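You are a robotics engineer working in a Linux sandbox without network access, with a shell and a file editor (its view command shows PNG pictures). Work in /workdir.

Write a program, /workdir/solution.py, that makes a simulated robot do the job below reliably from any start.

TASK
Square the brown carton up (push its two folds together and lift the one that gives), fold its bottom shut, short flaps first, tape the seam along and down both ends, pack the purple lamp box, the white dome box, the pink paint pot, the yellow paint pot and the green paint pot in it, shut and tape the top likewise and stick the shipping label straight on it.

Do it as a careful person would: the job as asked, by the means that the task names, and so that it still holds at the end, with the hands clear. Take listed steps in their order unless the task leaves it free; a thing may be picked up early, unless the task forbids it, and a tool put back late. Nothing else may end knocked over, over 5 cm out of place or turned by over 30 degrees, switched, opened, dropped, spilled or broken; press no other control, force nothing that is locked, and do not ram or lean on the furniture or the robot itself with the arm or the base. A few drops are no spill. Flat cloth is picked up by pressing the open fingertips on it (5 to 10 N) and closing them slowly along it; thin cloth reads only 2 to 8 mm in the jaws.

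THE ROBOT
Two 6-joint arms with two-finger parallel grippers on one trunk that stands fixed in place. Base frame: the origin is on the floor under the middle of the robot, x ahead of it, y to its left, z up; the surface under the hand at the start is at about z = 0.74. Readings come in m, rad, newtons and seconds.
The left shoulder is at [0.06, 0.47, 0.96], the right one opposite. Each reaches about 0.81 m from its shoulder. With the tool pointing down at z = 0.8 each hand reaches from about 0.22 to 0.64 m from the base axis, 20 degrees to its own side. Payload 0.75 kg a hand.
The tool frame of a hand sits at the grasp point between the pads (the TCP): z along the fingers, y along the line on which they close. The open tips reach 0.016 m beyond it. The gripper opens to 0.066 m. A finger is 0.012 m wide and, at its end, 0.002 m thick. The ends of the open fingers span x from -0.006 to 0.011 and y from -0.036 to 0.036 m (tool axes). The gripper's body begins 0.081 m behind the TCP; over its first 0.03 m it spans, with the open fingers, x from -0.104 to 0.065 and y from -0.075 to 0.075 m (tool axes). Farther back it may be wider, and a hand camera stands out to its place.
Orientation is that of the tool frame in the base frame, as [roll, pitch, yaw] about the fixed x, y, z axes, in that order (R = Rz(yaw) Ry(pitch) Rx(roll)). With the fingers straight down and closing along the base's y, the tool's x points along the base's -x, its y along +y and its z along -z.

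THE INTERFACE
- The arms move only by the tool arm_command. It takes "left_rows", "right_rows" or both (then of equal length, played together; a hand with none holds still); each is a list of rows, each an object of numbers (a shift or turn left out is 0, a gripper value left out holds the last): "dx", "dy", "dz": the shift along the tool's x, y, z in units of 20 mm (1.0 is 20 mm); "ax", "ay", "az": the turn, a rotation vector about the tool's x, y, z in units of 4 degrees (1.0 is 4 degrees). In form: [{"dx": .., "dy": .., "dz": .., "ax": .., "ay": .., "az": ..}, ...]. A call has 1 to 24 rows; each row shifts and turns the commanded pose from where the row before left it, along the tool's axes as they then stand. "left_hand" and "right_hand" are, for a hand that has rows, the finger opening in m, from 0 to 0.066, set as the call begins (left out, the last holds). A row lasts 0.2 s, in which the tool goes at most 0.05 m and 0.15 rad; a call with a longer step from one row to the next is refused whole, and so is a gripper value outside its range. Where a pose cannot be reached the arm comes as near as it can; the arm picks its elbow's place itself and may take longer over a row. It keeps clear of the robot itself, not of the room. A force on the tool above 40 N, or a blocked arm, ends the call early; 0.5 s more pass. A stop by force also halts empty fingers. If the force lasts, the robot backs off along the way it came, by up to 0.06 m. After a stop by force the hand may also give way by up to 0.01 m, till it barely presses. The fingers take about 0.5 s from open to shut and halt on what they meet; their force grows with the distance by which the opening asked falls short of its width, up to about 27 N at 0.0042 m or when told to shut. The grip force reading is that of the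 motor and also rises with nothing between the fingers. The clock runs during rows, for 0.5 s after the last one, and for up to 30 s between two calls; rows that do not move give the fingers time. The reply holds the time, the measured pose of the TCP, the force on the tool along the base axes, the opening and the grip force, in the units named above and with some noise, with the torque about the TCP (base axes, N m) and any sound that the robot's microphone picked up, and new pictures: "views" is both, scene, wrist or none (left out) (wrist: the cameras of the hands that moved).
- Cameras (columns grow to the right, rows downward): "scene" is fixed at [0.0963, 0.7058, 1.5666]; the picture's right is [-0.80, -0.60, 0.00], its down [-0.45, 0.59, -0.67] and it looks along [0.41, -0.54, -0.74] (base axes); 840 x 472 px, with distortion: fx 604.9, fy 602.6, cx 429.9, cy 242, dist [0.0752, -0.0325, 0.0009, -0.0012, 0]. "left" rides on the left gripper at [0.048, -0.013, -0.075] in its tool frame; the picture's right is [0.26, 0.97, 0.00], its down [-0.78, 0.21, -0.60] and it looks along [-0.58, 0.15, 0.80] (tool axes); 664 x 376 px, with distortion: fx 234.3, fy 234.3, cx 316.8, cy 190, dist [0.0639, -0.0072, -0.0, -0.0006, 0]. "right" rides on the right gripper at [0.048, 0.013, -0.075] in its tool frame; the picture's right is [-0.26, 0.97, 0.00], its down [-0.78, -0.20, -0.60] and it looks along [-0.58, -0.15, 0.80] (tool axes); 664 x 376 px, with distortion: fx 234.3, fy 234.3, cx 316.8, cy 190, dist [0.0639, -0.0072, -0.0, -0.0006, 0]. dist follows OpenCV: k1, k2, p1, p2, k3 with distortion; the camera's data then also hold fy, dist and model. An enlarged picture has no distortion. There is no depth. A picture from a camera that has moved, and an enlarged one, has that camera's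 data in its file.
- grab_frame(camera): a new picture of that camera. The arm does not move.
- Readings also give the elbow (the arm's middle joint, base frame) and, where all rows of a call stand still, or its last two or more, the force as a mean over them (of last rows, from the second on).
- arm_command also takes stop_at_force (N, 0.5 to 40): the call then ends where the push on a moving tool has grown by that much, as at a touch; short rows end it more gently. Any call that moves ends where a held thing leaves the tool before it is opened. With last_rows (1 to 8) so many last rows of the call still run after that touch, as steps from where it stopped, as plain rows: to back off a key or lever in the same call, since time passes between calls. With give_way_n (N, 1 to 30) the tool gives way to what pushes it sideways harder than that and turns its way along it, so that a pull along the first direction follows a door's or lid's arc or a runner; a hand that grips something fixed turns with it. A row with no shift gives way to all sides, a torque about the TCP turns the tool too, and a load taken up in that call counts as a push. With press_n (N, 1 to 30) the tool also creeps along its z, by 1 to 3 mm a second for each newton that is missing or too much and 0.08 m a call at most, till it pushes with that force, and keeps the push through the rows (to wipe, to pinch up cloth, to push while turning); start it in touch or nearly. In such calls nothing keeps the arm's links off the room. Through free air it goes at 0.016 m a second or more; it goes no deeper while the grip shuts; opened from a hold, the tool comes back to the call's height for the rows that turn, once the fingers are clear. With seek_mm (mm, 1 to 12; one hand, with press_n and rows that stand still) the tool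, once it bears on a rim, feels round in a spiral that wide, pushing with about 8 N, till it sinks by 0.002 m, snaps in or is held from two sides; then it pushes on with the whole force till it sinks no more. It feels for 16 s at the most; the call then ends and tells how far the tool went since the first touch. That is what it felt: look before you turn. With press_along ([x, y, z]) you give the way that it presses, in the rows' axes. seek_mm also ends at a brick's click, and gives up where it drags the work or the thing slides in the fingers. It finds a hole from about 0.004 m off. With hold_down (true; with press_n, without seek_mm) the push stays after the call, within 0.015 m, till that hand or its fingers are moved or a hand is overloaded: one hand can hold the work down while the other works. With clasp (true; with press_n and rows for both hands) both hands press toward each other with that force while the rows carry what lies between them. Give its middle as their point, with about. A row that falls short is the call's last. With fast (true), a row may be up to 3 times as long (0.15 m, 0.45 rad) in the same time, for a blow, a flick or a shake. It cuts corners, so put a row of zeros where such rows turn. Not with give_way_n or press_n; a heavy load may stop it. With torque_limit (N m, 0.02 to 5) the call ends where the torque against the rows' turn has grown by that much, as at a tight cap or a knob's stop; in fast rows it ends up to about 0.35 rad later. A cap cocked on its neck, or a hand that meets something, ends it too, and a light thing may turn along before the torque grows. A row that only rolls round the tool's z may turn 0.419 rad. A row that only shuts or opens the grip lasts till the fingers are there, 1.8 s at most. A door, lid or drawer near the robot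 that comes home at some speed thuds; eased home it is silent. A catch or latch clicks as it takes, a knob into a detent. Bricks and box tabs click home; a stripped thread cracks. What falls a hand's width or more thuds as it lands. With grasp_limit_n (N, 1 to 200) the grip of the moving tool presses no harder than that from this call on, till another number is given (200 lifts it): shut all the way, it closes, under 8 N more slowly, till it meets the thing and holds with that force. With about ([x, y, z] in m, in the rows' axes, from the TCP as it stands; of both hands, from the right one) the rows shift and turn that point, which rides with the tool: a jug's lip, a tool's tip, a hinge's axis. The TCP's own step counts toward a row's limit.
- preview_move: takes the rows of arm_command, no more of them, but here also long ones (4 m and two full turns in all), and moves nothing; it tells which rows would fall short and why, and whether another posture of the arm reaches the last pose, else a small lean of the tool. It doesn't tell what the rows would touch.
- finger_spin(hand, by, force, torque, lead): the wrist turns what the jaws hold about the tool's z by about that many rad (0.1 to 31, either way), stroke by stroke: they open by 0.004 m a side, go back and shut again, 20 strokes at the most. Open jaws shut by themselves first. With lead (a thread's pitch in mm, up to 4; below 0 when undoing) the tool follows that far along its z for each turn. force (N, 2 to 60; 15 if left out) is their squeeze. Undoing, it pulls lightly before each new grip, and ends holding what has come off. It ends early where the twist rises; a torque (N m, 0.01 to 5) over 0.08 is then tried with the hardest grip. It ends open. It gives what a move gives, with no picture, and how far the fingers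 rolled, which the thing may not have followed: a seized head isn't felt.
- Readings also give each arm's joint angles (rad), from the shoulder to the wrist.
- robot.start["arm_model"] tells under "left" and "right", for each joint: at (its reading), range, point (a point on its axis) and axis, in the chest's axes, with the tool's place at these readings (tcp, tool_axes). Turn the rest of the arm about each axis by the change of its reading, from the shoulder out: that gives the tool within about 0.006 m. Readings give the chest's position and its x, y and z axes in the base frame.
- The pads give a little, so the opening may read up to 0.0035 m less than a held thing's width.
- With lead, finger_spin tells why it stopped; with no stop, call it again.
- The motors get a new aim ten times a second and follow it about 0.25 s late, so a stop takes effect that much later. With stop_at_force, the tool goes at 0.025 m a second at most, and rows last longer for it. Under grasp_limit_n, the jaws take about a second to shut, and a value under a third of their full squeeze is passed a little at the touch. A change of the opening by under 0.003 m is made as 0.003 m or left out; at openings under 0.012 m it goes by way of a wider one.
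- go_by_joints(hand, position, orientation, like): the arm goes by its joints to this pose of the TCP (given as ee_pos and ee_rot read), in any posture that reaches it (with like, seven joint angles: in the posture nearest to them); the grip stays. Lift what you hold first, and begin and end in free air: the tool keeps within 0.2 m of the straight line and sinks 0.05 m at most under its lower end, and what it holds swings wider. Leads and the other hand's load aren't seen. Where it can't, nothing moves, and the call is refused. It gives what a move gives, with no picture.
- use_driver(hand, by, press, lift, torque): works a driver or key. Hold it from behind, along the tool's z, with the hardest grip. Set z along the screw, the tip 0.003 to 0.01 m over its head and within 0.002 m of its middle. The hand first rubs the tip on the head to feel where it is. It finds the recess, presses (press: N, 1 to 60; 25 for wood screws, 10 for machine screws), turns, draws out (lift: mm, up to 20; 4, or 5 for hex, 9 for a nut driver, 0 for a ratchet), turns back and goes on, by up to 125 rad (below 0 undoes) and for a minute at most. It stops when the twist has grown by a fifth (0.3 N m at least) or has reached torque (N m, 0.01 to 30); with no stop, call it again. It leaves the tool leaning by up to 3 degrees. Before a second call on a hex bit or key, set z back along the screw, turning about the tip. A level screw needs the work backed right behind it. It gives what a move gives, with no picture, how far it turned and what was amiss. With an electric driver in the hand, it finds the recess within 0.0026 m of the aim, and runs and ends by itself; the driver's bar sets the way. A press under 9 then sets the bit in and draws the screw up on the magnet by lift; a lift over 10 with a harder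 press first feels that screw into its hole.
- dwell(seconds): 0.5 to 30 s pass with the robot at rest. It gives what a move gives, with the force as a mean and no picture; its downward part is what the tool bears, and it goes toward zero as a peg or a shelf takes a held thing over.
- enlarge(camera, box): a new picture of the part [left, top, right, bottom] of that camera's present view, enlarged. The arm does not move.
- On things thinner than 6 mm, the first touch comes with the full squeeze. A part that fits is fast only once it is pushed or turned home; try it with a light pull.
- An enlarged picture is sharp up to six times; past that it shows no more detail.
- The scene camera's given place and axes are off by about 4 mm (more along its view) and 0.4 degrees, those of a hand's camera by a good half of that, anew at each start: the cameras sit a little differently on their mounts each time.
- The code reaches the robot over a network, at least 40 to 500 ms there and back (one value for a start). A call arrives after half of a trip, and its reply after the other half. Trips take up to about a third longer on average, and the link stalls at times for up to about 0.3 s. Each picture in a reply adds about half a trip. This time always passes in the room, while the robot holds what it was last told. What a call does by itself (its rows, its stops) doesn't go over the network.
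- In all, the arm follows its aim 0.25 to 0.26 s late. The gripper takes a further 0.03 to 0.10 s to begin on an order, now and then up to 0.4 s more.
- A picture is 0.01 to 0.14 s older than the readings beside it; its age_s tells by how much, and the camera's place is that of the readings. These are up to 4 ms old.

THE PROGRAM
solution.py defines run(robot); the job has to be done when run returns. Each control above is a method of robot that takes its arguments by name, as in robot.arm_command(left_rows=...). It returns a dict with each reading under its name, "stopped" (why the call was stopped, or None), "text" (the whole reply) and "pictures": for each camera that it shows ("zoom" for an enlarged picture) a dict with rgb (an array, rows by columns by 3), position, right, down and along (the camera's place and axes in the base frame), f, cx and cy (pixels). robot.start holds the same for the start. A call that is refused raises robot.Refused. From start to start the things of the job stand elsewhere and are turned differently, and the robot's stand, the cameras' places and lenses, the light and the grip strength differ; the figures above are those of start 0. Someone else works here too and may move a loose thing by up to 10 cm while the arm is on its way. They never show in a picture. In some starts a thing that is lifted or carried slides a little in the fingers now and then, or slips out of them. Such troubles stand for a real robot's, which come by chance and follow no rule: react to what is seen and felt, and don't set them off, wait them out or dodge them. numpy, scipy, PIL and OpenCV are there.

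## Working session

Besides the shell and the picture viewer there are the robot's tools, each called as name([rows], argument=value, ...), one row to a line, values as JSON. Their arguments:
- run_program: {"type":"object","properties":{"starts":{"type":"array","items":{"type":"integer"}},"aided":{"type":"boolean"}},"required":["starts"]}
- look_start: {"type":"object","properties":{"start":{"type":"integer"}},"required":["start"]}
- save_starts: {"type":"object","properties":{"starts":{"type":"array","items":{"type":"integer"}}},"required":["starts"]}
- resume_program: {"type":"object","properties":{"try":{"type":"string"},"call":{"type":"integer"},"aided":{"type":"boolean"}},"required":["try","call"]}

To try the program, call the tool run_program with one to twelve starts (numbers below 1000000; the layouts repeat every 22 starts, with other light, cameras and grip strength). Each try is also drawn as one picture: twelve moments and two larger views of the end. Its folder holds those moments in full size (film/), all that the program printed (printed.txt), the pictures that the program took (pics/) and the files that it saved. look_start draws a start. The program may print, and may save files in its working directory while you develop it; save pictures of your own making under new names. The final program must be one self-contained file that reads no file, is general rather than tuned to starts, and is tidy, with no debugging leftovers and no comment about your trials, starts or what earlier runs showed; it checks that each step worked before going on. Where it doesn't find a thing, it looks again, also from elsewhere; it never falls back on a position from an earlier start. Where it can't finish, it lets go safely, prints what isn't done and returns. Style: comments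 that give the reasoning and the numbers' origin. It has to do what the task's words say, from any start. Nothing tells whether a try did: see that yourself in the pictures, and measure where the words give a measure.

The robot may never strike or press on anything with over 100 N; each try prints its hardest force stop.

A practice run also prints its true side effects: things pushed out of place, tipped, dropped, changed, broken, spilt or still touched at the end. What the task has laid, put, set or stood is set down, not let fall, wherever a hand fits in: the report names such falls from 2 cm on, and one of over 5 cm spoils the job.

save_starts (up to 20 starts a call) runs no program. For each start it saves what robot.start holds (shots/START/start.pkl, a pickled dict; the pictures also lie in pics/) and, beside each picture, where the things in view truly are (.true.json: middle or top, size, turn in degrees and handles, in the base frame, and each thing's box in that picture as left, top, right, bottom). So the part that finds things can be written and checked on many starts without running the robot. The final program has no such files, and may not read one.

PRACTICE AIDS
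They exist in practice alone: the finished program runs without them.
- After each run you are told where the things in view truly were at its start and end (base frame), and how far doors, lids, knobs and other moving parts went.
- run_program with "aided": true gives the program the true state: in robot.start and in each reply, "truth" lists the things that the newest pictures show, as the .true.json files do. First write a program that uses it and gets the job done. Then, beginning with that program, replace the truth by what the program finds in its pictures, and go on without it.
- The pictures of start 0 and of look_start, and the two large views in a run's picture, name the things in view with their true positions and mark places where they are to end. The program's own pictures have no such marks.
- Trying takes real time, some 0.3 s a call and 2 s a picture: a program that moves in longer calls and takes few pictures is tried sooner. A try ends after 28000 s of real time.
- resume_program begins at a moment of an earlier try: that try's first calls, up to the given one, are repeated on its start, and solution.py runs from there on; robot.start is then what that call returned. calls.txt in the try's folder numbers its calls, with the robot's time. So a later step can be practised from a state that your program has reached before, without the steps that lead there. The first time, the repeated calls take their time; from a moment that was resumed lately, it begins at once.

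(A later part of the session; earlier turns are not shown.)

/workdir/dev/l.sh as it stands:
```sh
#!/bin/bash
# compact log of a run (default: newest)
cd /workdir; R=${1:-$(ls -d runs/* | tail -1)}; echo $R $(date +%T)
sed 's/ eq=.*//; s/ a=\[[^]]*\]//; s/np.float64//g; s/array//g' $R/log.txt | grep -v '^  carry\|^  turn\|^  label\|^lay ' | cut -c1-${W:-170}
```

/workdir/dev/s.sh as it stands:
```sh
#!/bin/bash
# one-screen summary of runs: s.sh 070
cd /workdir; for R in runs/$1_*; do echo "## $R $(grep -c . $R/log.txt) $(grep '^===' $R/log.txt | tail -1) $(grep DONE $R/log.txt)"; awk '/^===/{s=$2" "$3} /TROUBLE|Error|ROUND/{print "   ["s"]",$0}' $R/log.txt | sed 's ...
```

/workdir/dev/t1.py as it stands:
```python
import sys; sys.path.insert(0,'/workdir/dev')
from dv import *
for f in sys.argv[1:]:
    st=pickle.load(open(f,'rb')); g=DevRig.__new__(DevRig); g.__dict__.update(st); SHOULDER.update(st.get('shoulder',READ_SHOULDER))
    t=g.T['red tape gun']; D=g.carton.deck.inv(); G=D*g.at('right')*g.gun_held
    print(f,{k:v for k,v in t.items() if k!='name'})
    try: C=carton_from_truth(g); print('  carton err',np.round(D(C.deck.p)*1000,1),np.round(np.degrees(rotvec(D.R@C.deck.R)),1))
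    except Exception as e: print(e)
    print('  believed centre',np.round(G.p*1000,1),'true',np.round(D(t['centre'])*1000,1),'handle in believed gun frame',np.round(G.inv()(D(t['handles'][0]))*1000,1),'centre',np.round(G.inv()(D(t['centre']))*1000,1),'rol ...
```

```bash
cd /workdir && python3 dev/t1.py runs/056_start11/{pre,mid}.pkl runs/062_start11/{pre,hop}.pkl 2>&1 | cut -c1-230; python3 - <<'EOF'
import pickle,numpy as np
for f in ('runs/070_start11/c28.pkl','runs/067_start12/cal.pkl'):
    print(pickle.load(open(f,'rb'))['T']['red tape gun'])
EOF
```

```text
runs/056_start11/pre.pkl {'centre': [0.604, -0.245, 0.907], 'size': [0.307, 0.125, 0.058], 'yaw': 128.0, 'tilt': 92, 'foot_top_z': [0.79, 1.025], 'handles': [[0.653, -0.308, 0.959]], 'n': 91}
  carton err [ 1.9 -0.4  0.7] [-0.2  0.5  0.1]
  believed centre [-307.9    0.5  -21.4] true [-305.    -4.   -22.1] handle in believed gun frame [-90.4 -17.7   3.2] centre [ 3.  -0.5 -4.6] roller [-158.     1.   -25.8] offset [-1.23  0.03 -0.14  2.36  0.84 -2.62]
runs/056_start11/mid.pkl {'centre': [0.454, -0.085, 1.083], 'size': [0.307, 0.125, 0.058], 'yaw': 41.0, 'tilt': 95, 'foot_top_z': [0.927, 1.238], 'handles': [[0.436, -0.077, 1.176]], 'n': 99}
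  carton err [ 1.8 -1.  -0. ] [-0.1  0.   0.1]
  believed centre [-85.1  -1.4 153.8] true [-85.6  -3.2 153.8] handle in believed gun frame [-93.2 -16.9   5.8] centre [-0.   0.5 -1.8] roller [-32.2  -1.8  13.4] offset [-1.23  0.03 -0.14  2.36  0.84 -2.62]
runs/062_start11/pre.pkl {'centre': [0.62, -0.2, 0.824], 'size': [0.307, 0.125, 0.058], 'yaw': 136.0, 'tilt': 91, 'foot_top_z': [0.708, 0.941], 'handles': [[0.677, -0.256, 0.876]], 'n': 301}
  carton err [ 1.6 -0.6 -0.2] [ 0.   0.  -0.3]
  believed centre [-307.4    0.5  -22.8] true [-306.7   -5.   -21.5] handle in believed gun frame [-93.6 -18.8  -1. ] centre [ 0.1 -1.5 -5.5] roller [-157.4    0.6  -26.8] offset [-1.23  0.03 -0.14  2.36  0.84 -2.62]
runs/062_start11/hop.pkl {'centre': [0.448, -0.057, 0.999], 'size': [0.307, 0.125, 0.058], 'yaw': 38.0, 'tilt': 93, 'foot_top_z': [0.844, 1.155], 'handles': [[0.431, -0.048, 1.092]], 'n': 311}
  carton err [ 2.  -0.6 -0.2] [-0.  0.  0.]
  believed centre [-84.2   3.2 150.2] true [-83.2   0.9 153.7] handle in believed gun frame [-96.7 -18.3   3.2] centre [-3.5 -0.9 -2.3] roller [-32.    4.8   9.6] offset [-1.23  0.03 -0.14  2.36  0.84 -2.62]Traceback (most recent call last):
  File "<stdin>", line 3, in <module>
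ModuleNotFoundError: No module named 'dv'
```

```bash
cd /workdir; dev/l.sh runs/070_start0 | sed -n '/SAVED flat/,/TROUBLE/p' | cut -c1-150 | grep -v '^\['; echo; dev/l.sh runs/070_start2 | sed -n '/SAVED flat/,/TROUBLE/p' | head -32| cut -c1-150 | grep -v '^\['
```

```text
SAVED flat after call 56
   SAW n=60 misfit=0.017 moved=0 mid=[ 0.461 -0.079  0.747] open=2.0  | err=[ 0.9 -0.2 -0. ] [-0.   0.   0.3] true open=2 
level {'left': (0.0006984343192398823), 'right': (0.0007568751783648686)}
height 1.07 0.744863623090797
height -1.82 0.744685030111351
height -1.13 0.7447265134301065
height 0.87 0.7451773173101142
   l p=[0.417 0.112 0.769] e=[ 1 -1  1] F=[ 2 -3 -3] w=0.0
   r p=[ 0.483 -0.227  0.798] e=[ 0 -1 -1] F=[ 6  2 -2] w=0.066
   CARTON  n=75: c=[0.448, 0.022, 0.742] yaw=-80.0 tilt=0 Bb=0 Lb=0 Rb=-0 Lt=0 Rt=-0 Bw=178 Lw=2 Rw=2
nearer 0.031059105532531495
   l p=[0.419 0.115 0.768] e=[ 1 -3  4] F=[-2  0  8] w=0.0
   r p=[ 0.487 -0.236  0.835] e=[ 0 -2 -1] F=[ 0  1 -2] w=0.066
   CARTON  n=76: c=[0.449, 0.022, 0.742] yaw=-80.0 tilt=0 Fb=0 Lb=0 Rb=-0 Ft=0 Lt=0 Bw=178 Lw=2 Rw=2
   l p=[0.434 0.066 0.768] e=[ 4 -3  9] F=[-4  2  9] w=0.0
   r p=[ 0.474 -0.164  0.931] e=[ 0 -2 -2] F=[-6 -3  0] w=0.066
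   CARTON  n=77: c=[0.463, -0.028, 0.742] yaw=-82.0 tilt=0 Bb=0 Fb=0 Lb=0 Ft=0 Lt=0 Bw=178 Lw=2 Rw=2
   l p=[0.115 0.781 1.094] e=[ 2 -1  2] F=[ 0  3 -1] w=0.0
   r p=[ 0.458 -0.045  0.887] e=[ 0 -1 -1] F=[-4 -4  1] w=0.066
   CARTON  n=82: c=[0.463, -0.028, 0.742] yaw=-82.0 tilt=0 Bb=0 Fb=0 Lb=0 Bt=-0 Ft=0 Lt=0 Bw=178 Lw=2
   l p=[0.114 0.78  1.097] e=[ 1 -1  5] F=[1 2 0] w=0.0
   r p=[ 0.47  -0.112  0.94 ] e=[-1 -1  1] F=[ 7  4 -1] w=0.066
   CARTON  n=84: c=[0.463, -0.028, 0.742] yaw=-82.0 tilt=0 Bb=0 Fb=0 Lb=0 Bt=-0 Ft=0 Bw=178 Lw=2 Rw=2
   SAW n=87 misfit=0.161 moved=40 mid=[ 0.462 -0.094  0.805] open=46.3  | err=[-10.2  17.6  58.5] [ 0.  -0.   3.2] true open=2 
TROUBLE 87 the carton is not as it should be square:188 see_carton:185

SAVED flat after call 66
   SAW n=72 misfit=0.008 moved=0 mid=[0.431 0.008 0.747] open=2.0  | err=[ 0.9  0.1 -0. ] [0.  0.  0.1] true open=2 
level {'left': (0.0005329100613079563), 'right': (0.00046154385581642643)}
height 1.03 0.7444675359674937
height -2.96 0.7441821072089337
height 3.13 0.7441176046812191
height -0.44 0.7440874813887016
   l p=[0.372 0.212 0.759] e=[-2 13 -7] F=[-2 14 -1] w=0.0
   r p=[ 0.476 -0.164  0.793] e=[ 13 -27  -4] F=[ 10 -13  -2] w=0.0662
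   CARTON  n=86: c=[0.406, 0.087, 0.743] yaw=-75.0 tilt=0 Bb=0 Fb=0 Lb=0 Rb=0 Bt=0 Lt=0 Bw=172 Lw=8
nearer 0.006273803058874261
   l p=[0.376 0.205 0.759] e=[-1  8 -4] F=[-8 12  7] w=0.0
   r p=[ 0.478 -0.165  0.832] e=[  8 -14  -1] F=[ 9 -6 -1] w=0.0659
   CARTON  n=87: c=[0.41, 0.08, 0.743] yaw=-75.0 tilt=0 Bb=0 Fb=0 Lb=0 Rb=0 Bt=0 Lt=0 Bw=159 Lw=21
   call 88 stopped in row 12 (left hand): the force on the tool passed its limit at 40 N (the readings are from after the stop); the commanded pose is
   call 89 None ['stops so far: 1, the hardest at 40 N']
   call 90 None ['stops so far: 1, the hardest at 40 N']
TROUBLE 90 a move was stopped (stopped in row 12 (left hand): the force on the tool passed its limit at 40 N (the readings are from after the stop); t
SAVED flat after call 108
   call 109 None ['stops so far: 1, the hardest at 40 N']
   call 110 None ['stops so far: 1, the hardest at 40 N']
   call 111 None ['stops so far: 1, the hardest at 40 N']
   call 112 None ['stops so far: 1, the hardest at 40 N']
   SAW n=113 misfit=0.007 moved=0 mid=[0.407 0.048 0.747] open=2.0  | err=[ 0.3  0.4 -0. ] [ 0.  -0.   0.3] true open=2 
   call 114 stopped in row 12 (left hand): the force on the tool passed its limit at 40 N (the readings are from after the stop); the commanded pose i
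   call 115 None ['stops so far: 2, the hardest at 40 N']
   call 116 None ['stops so far: 2, the hardest at 40 N']
TROUBLE 116 a move was stopped (stopped in row 12 (left hand): the force on the tool passed its limit at 40 N (the readings are from after the stop); 
SAVED flat after call 127
   call 128 None ['stops so far: 2, the hardest at 40 N']
```

```bash
cd /workdir && dev/l.sh runs/070_start14 | grep -v '^\[\|^   [lr] p=' | sed -n '6,62p' | cut -c1-150
```

```text
=== 0 square n 25 clock 62.5
   SAW n=26 misfit=0.010 moved=0 mid=[ 0.483 -0.098  0.747] open=2.0  | err=[-1.4 -0.1  0.1] [ 0.1 -0.   0.1] true open=2 
   ROUND lamp 28 moved None true [-0. -1.  0.]
SAVED square_0_0 after call 28
squaring -0.015 0.0 0.0 0.1 2.292060287759397
clear lamp [ 0.3731 -0.3714  0.756 ] [ 0.3719 -0.38    0.756 ] 0.03489996748117067
   SAW lamp 30 [-0.6  0.4  0. ] err (([-0.6,  1.6,  0. ]), (0.2))
   HELD lamp gripped n=35/35 w=0.0 in tool=[ 64. -12.  17.] tilt=0 yaw=79.0
TROUBLE 35 the lamp is not in the right hand as it should be square:181 clear:103 carry:59 holds:46
   CARTON  n=35: (old) c=[0.461, -0.016, 0.742] yaw=-74.0 tilt=0 Bb=0 Fb=0 Lb=0 Rb=-0 Bt=0 Rt=-0 Bw=178 Rw=2
   SAW n=39 misfit=0.010 moved=0 mid=[ 0.483 -0.098  0.747] open=2.0  | err=[-1.5 -0.3  0.1] [ 0.1 -0.   0.1] true open=2 
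   ROUND lamp 41 moved None true [  1. -62.   0.]
SAVED square_0_1 after call 41
squaring -0.015 0.0 0.0 0.1 2.310106640122647
clear lamp [ 0.3725 -0.3709  0.756 ] [ 0.3719 -0.38    0.756 ] 0.03630169598807157
   SAW lamp 43 None err None
TROUBLE 49 the lamp was moved square:181 clear:103 carry:54 see_thing:220
   CARTON  n=49: (old) c=[0.461, -0.016, 0.742] yaw=-74.0 tilt=0 Bb=0 Rb=-0
   SAW n=50 misfit=0.010 moved=0 mid=[ 0.483 -0.098  0.747] open=2.0  | err=[-1.4 -0.2  0.1] [ 0.1 -0.   0.1] true open=2 
   ROUND lamp 52 moved None true [-1.  0.  0.]
SAVED square_0_2 after call 52
squaring -0.015 0.0 0.0 0.1 2.3018800342189603
clear yellow [0.4759 0.1902 0.76  ] [0.4469 0.305  0.76  ] 0.47338522496396357
   SAW yellow 54 [ 0.2 -0.7  0. ] err (([ 0.1, -0.9,  0. ]), (1.4))
   HELD yellow gripped n=59/59 w=0.0464 in tool=[ 5.  1. 22.] tilt=0 yaw=-132.0
   HELD yellow lifted n=60/60 w=0.0464 in tool=[ 5.  1. 22.] tilt=0 yaw=-132.0
   HELD yellow over n=61/61 w=0.0464 in tool=[ 5.  1. 22.] tilt=1 yaw=-121.0
   HELD yellow placed n=64/64 w=0.0464 in tool=[ 5.  1. 21.] tilt=1 yaw=-121.0 deck=[ 399.  -14. -129.]
SAVED cleared after call 66
   SAW n=69 misfit=0.010 moved=1 mid=[ 0.483 -0.098  0.747] open=2.0  | err=[-1.2  0.4 -0. ] [ 0.  -0.  -0.1] true open=2 
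   SAW n=73 misfit=0.010 moved=4 mid=[ 0.472 -0.097  0.747] open=2.0  | err=[-1.   0.7 -0. ] [ 0.  0. -0.] true open=2 
squaring 0.0 0.0 0.0 0.1 1.6315465003926584
SAVED flat after call 73
   SAW n=76 misfit=0.013 moved=1 mid=[ 0.472 -0.098  0.747] open=2.0  | err=[-0.9 -0.3 -0. ] [ 0.   0.  -0.1] true open=2 
level {'left': (-0.0002238108110151904), 'right': (-0.00035719108159348867)}
height -0.72 0.744810913245547
height -0.65 0.7451427001426457
height -0.33 0.7451095339227521
   CARTON  n=87: c=[0.448, -0.013, 0.742] yaw=-73.0 tilt=0 Lb=0 Rb=-0 Bt=0 Lt=0 Rt=-0 Bw=172 Lw=8 Rw=8
nearer 0.005242398914848345
   CARTON  n=88: c=[0.448, -0.013, 0.743] yaw=-73.0 tilt=0 Lb=0 Rb=-0 Bt=0 Lt=0 Rt=-0 Bw=159 Lw=21 Rw=21
   CARTON  n=89: c=[0.454, -0.023, 0.745] yaw=-74.0 tilt=2 Bb=0 Lb=0 Bt=0 Lt=0 Rt=-0 Bw=89 Lw=91 Rw=91
   CARTON  n=93: c=[0.454, -0.034, 0.742] yaw=-74.0 tilt=0 Bb=0 Fb=0 Rb=-0 Bt=0 Ft=0 Rt=-0 Bw=45 Rw=135
   CARTON  n=95: c=[0.457, -0.039, 0.742] yaw=-73.0 tilt=0 Bb=0 Fb=0 Rb=-0 Bt=0 Ft=0 Rt=-0 Bw=70 Rw=110
   SAW n=98 misfit=0.011 moved=2 mid=[ 0.453 -0.034  0.829] open=92.9  | err=[-0.7  0.5  0.6] [ 0.   0.2 -0.4] true open=94 
=== 1 stand_up -1 n 98 clock 247.0
   SAW n=99 misfit=0.011 moved=0 mid=[ 0.454 -0.034  0.829] open=92.9  | err=[-0.4  0.5  0.6] [ 0.   0.2 -0.4] true open=94 
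   ROUND lamp 101 moved None true [-1.  0.  0.]
SAVED stand_up-1_0_0 after call 101
stand left 6.020844990403156
route 0.009 3
   SAW n=103 misfit=0.014 moved=2 mid=[ 0.452 -0.033  0.829] open=93.2  | err=[ 0.3  1.5 -0.8] [-0.4  1.5  0.4] true open=94 
   CARTON  n=105: c=[0.483, -0.03, 0.742] yaw=-74.0 tilt=0 Bb=2 Fb=1 Lb=-0 Rb=-0 Bt=0 Bw=100 Lw=80 Rw=80
   CARTON  n=107: c=[0.484, -0.03, 0.742] yaw=-74.0 tilt=0 Bb=2 Lb=-0 Bt=0 Lt=-0 Rt=-0 Bw=100 Lw=80 Rw=80
pinch 0.0
   CARTON  n=108: c=[0.484, -0.03, 0.742] yaw=-74.0 tilt=0 Bb=2 Lb=-0 Bt=0 Lt=-0 Rt=-0 Bw=100 Lw=80 Rw=80
=== 2 fold_short_flaps n 110 clock 273.1
```

```bash
cd /workdir && grep -A4 TROUBLE runs/070_start2/log.txt | grep -v TROUBLE | cut -c1-200 | head -12; grep -B1 -A3 '^\[21\]' runs/070_start2/log.txt | cut -c1-200 | head -4; grep '^squaring\|^clear' runs/070_start2/log.txt; grep -A3 '^\[pinched\]' runs/070_start14/log.txt | cut -c1-200; grep '  turn' runs/070_start14/log.txt; ls runs/070_start2/film runs/070_start14/film | tr '\n' ' '; cat dev/mont.py
```

```text
[trouble] n=90 t=222.8
   l p=[0.394 0.147 0.759] e=[1 0 0] a=[-0.1 -0.2 -0.1] F=[-3  4  4] w=0.0003 eq=[-0.1  0.   0.   0.3  0.  -0.5] q=[ 0.6   0.58  2.02 -1.68 -0.4   1.07]
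   r p=[ 0.481 -0.176  0.919] e=[ 0 -1 -1] a=[-0.5  0.  -0. ] F=[-4 -4  0] w=0.0659 eq=[ 0.   0.   0.  -0.5  0.   0.3] q=[ 0.35  0.56  1.41  0.78  1.24 -0.22]
   CARTON  n=90: c=[0.427, 0.018, 0.744] yaw=-76.0 tilt=0 Bb=0 Fb=0 Lb=0 Rb=0 Bt=0 Lt=0 Bw=126 Lw=54
--
[trouble] n=116 t=281.8
   l p=[0.355 0.27  0.758] e=[0 0 0] a=[0.1 0.  0. ] F=[-6  1  6] w=0.0 eq=[ 0.   0.   0.  -0.4  0.1  0.4] q=[ 0.41  0.41  2.3  -2.04 -0.37  1.18]
   r p=[ 0.454 -0.138  0.766] e=[0 0 0] a=[0.1 0.  0. ] F=[0 0 4] w=0.0656 eq=[ 0.   0.   0.   0.1  0.  -0.1] q=[0.57 0.76 1.46 0.45 0.86 0.06]
   CARTON  n=116: c=[0.384, 0.127, 0.742] yaw=-77.0 tilt=0 Bb=0 Lb=0 Rb=0 Bt=0 Ft=0 Lt=-0 Bw=178 Lw=2
--
[trouble] n=135 t=322.8
   l p=[0.354 0.268 0.758] e=[0 0 0] a=[0.2 0.  0.1] F=[-5  5  8] w=0.0003 eq=[ 0.1  0.   0.  -0.4  0.2  0.5] q=[ 0.41  0.41  2.3  -2.03 -0.37  1.18]
nearer 0.006273803058874261
[21] n=87 t=217.6
   l p=[0.376 0.205 0.759] e=[-1  8 -4] a=[0.6 0.5 0.3] F=[-8 12  7] w=0.0 eq=[-0.9  0.2  0.6 -0.5 -0.1 -0.2] q=[ 0.54  0.49  2.13 -2.05 -0.37  1.36]
   r p=[ 0.478 -0.165  0.832] e=[  8 -14  -1] a=[-0.9 -0.6 -0.9] F=[ 9 -6 -1] w=0.0659 eq=[-1.5 -0.2  0.4 -1.2 -0.2 -0.1] q=[ 0.45  0.67  1.42  0.55  1.04 -0.11]
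squaring 0.045 0.075 7.0 0.7 3.0843410253976997
clear lamp [ 0.312  -0.3427  0.756 ] [ 0.2939 -0.38    0.756 ] 0.16578628414944244
clear green [0.3793 0.2082 0.76  ] [0.3089 0.35   0.76  ] 0.6331775369511128
squaring 0.0 0.0 0.0 1.0 1.8527344527017462
squaring -0.045 0.105 0.0 1.0 2.9970435407382072
squaring 0.0 0.0 0.0 1.0 1.733794685196382
squaring 0.0 0.0 0.0 1.0 1.7498570178012396
[pinched] n=105 t=262.1
   l p=[ 0.342 -0.083  0.917] e=[0 1 1] a=[ 0.2 -0.3 -0.4] F=[-1  2  2] w=0.0 eq=[-0.2 -0.3  0.4 -0.7 -0.1  0.1] q=[ 1.31  0.76  1.62 -2.27  1.03  1.01]
   r p=[ 0.227 -0.438  1.037] e=[-2 -3 -4] a=[-0.4  0.5  0.1] F=[3 1 0] w=0.066 eq=[-0.7 -0.1  0.7 -0.1  0.  -0.8] q=[ 0.19 -0.8   2.31 -0.    1.4  -0.01]
   CARTON  n=105: c=[0.483, -0.03, 0.742] yaw=-74.0 tilt=0 Bb=2 Fb=1 Lb=-0 Rb=-0 Bt=0 Bw=100 Lw=80 Rw=80
  turn left ('back', -1) 6.12 1 [-0.0206 -0.      0.0707] [-0.766   0.     -0.6428]
  turn left ('back', -1) 6.3 0.5 [-0.0206 -0.      0.0707] [-0.766   0.     -0.6428]
  turn left ('back', -1) 6.02 2 [-0.0206 -0.      0.0707] [-0.766   0.     -0.6428]
runs/070_start14/film: 00_0s.png 01_17s.png 02_31s.png 03_48s.png 04_62s.png 05_108s.png 06_122s.png 07_147s.png 08_165s.png 09_198s.png 10_239s.png 11_278s.png  runs/070_start2/film: 00_0s.png 01_12s.png 02_32s.png 03_50s.png 04_99s.png 05_122s.png 06_145s.png 07_173s.png 08_205s.png 09_251s.png 10_298s.png 11_332s.png import sys
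from PIL import Image
def mont(files, out, cols=2, scale=1.0):
    ims=[Image.open(f).convert('RGB') for f in files]
    w=int(max(i.width for i in ims)*scale); h=int(max(i.height for i in ims)*scale)
    rows=(len(ims)+cols-1)//cols
    M=Image.new('RGB',(w*cols,h*rows))
    for k,i in enumerate(ims):
        M.paste(i.resize((int(i.width*scale),int(i.height*scale)),Image.LANCZOS),((k%cols)*w,(k//cols)*h))
    M.save(out)
if __name__=='__main__':
    mont(sys.argv[4:],sys.argv[1],int(sys.argv[2]),float(sys.argv[3]))
```

```bash
cd /workdir && ls && wc -l src/*.py
```

```text
bak
dev
pics
runs
shots
solution.py
src
st
start0
v
   264 src/a_core.py
   224 src/b_rig.py
   124 src/c_carton.py
   148 src/d_calib.py
   205 src/e_plan.py
   172 src/f_see.py
   249 src/g_cell.py
   113 src/h_carry.py
   190 src/i_square.py
   162 src/j_turn.py
    75 src/k_flaps.py
   107 src/l_tape.py
    71 src/m_label.py
    47 src/p_job.py
  2151 total
```

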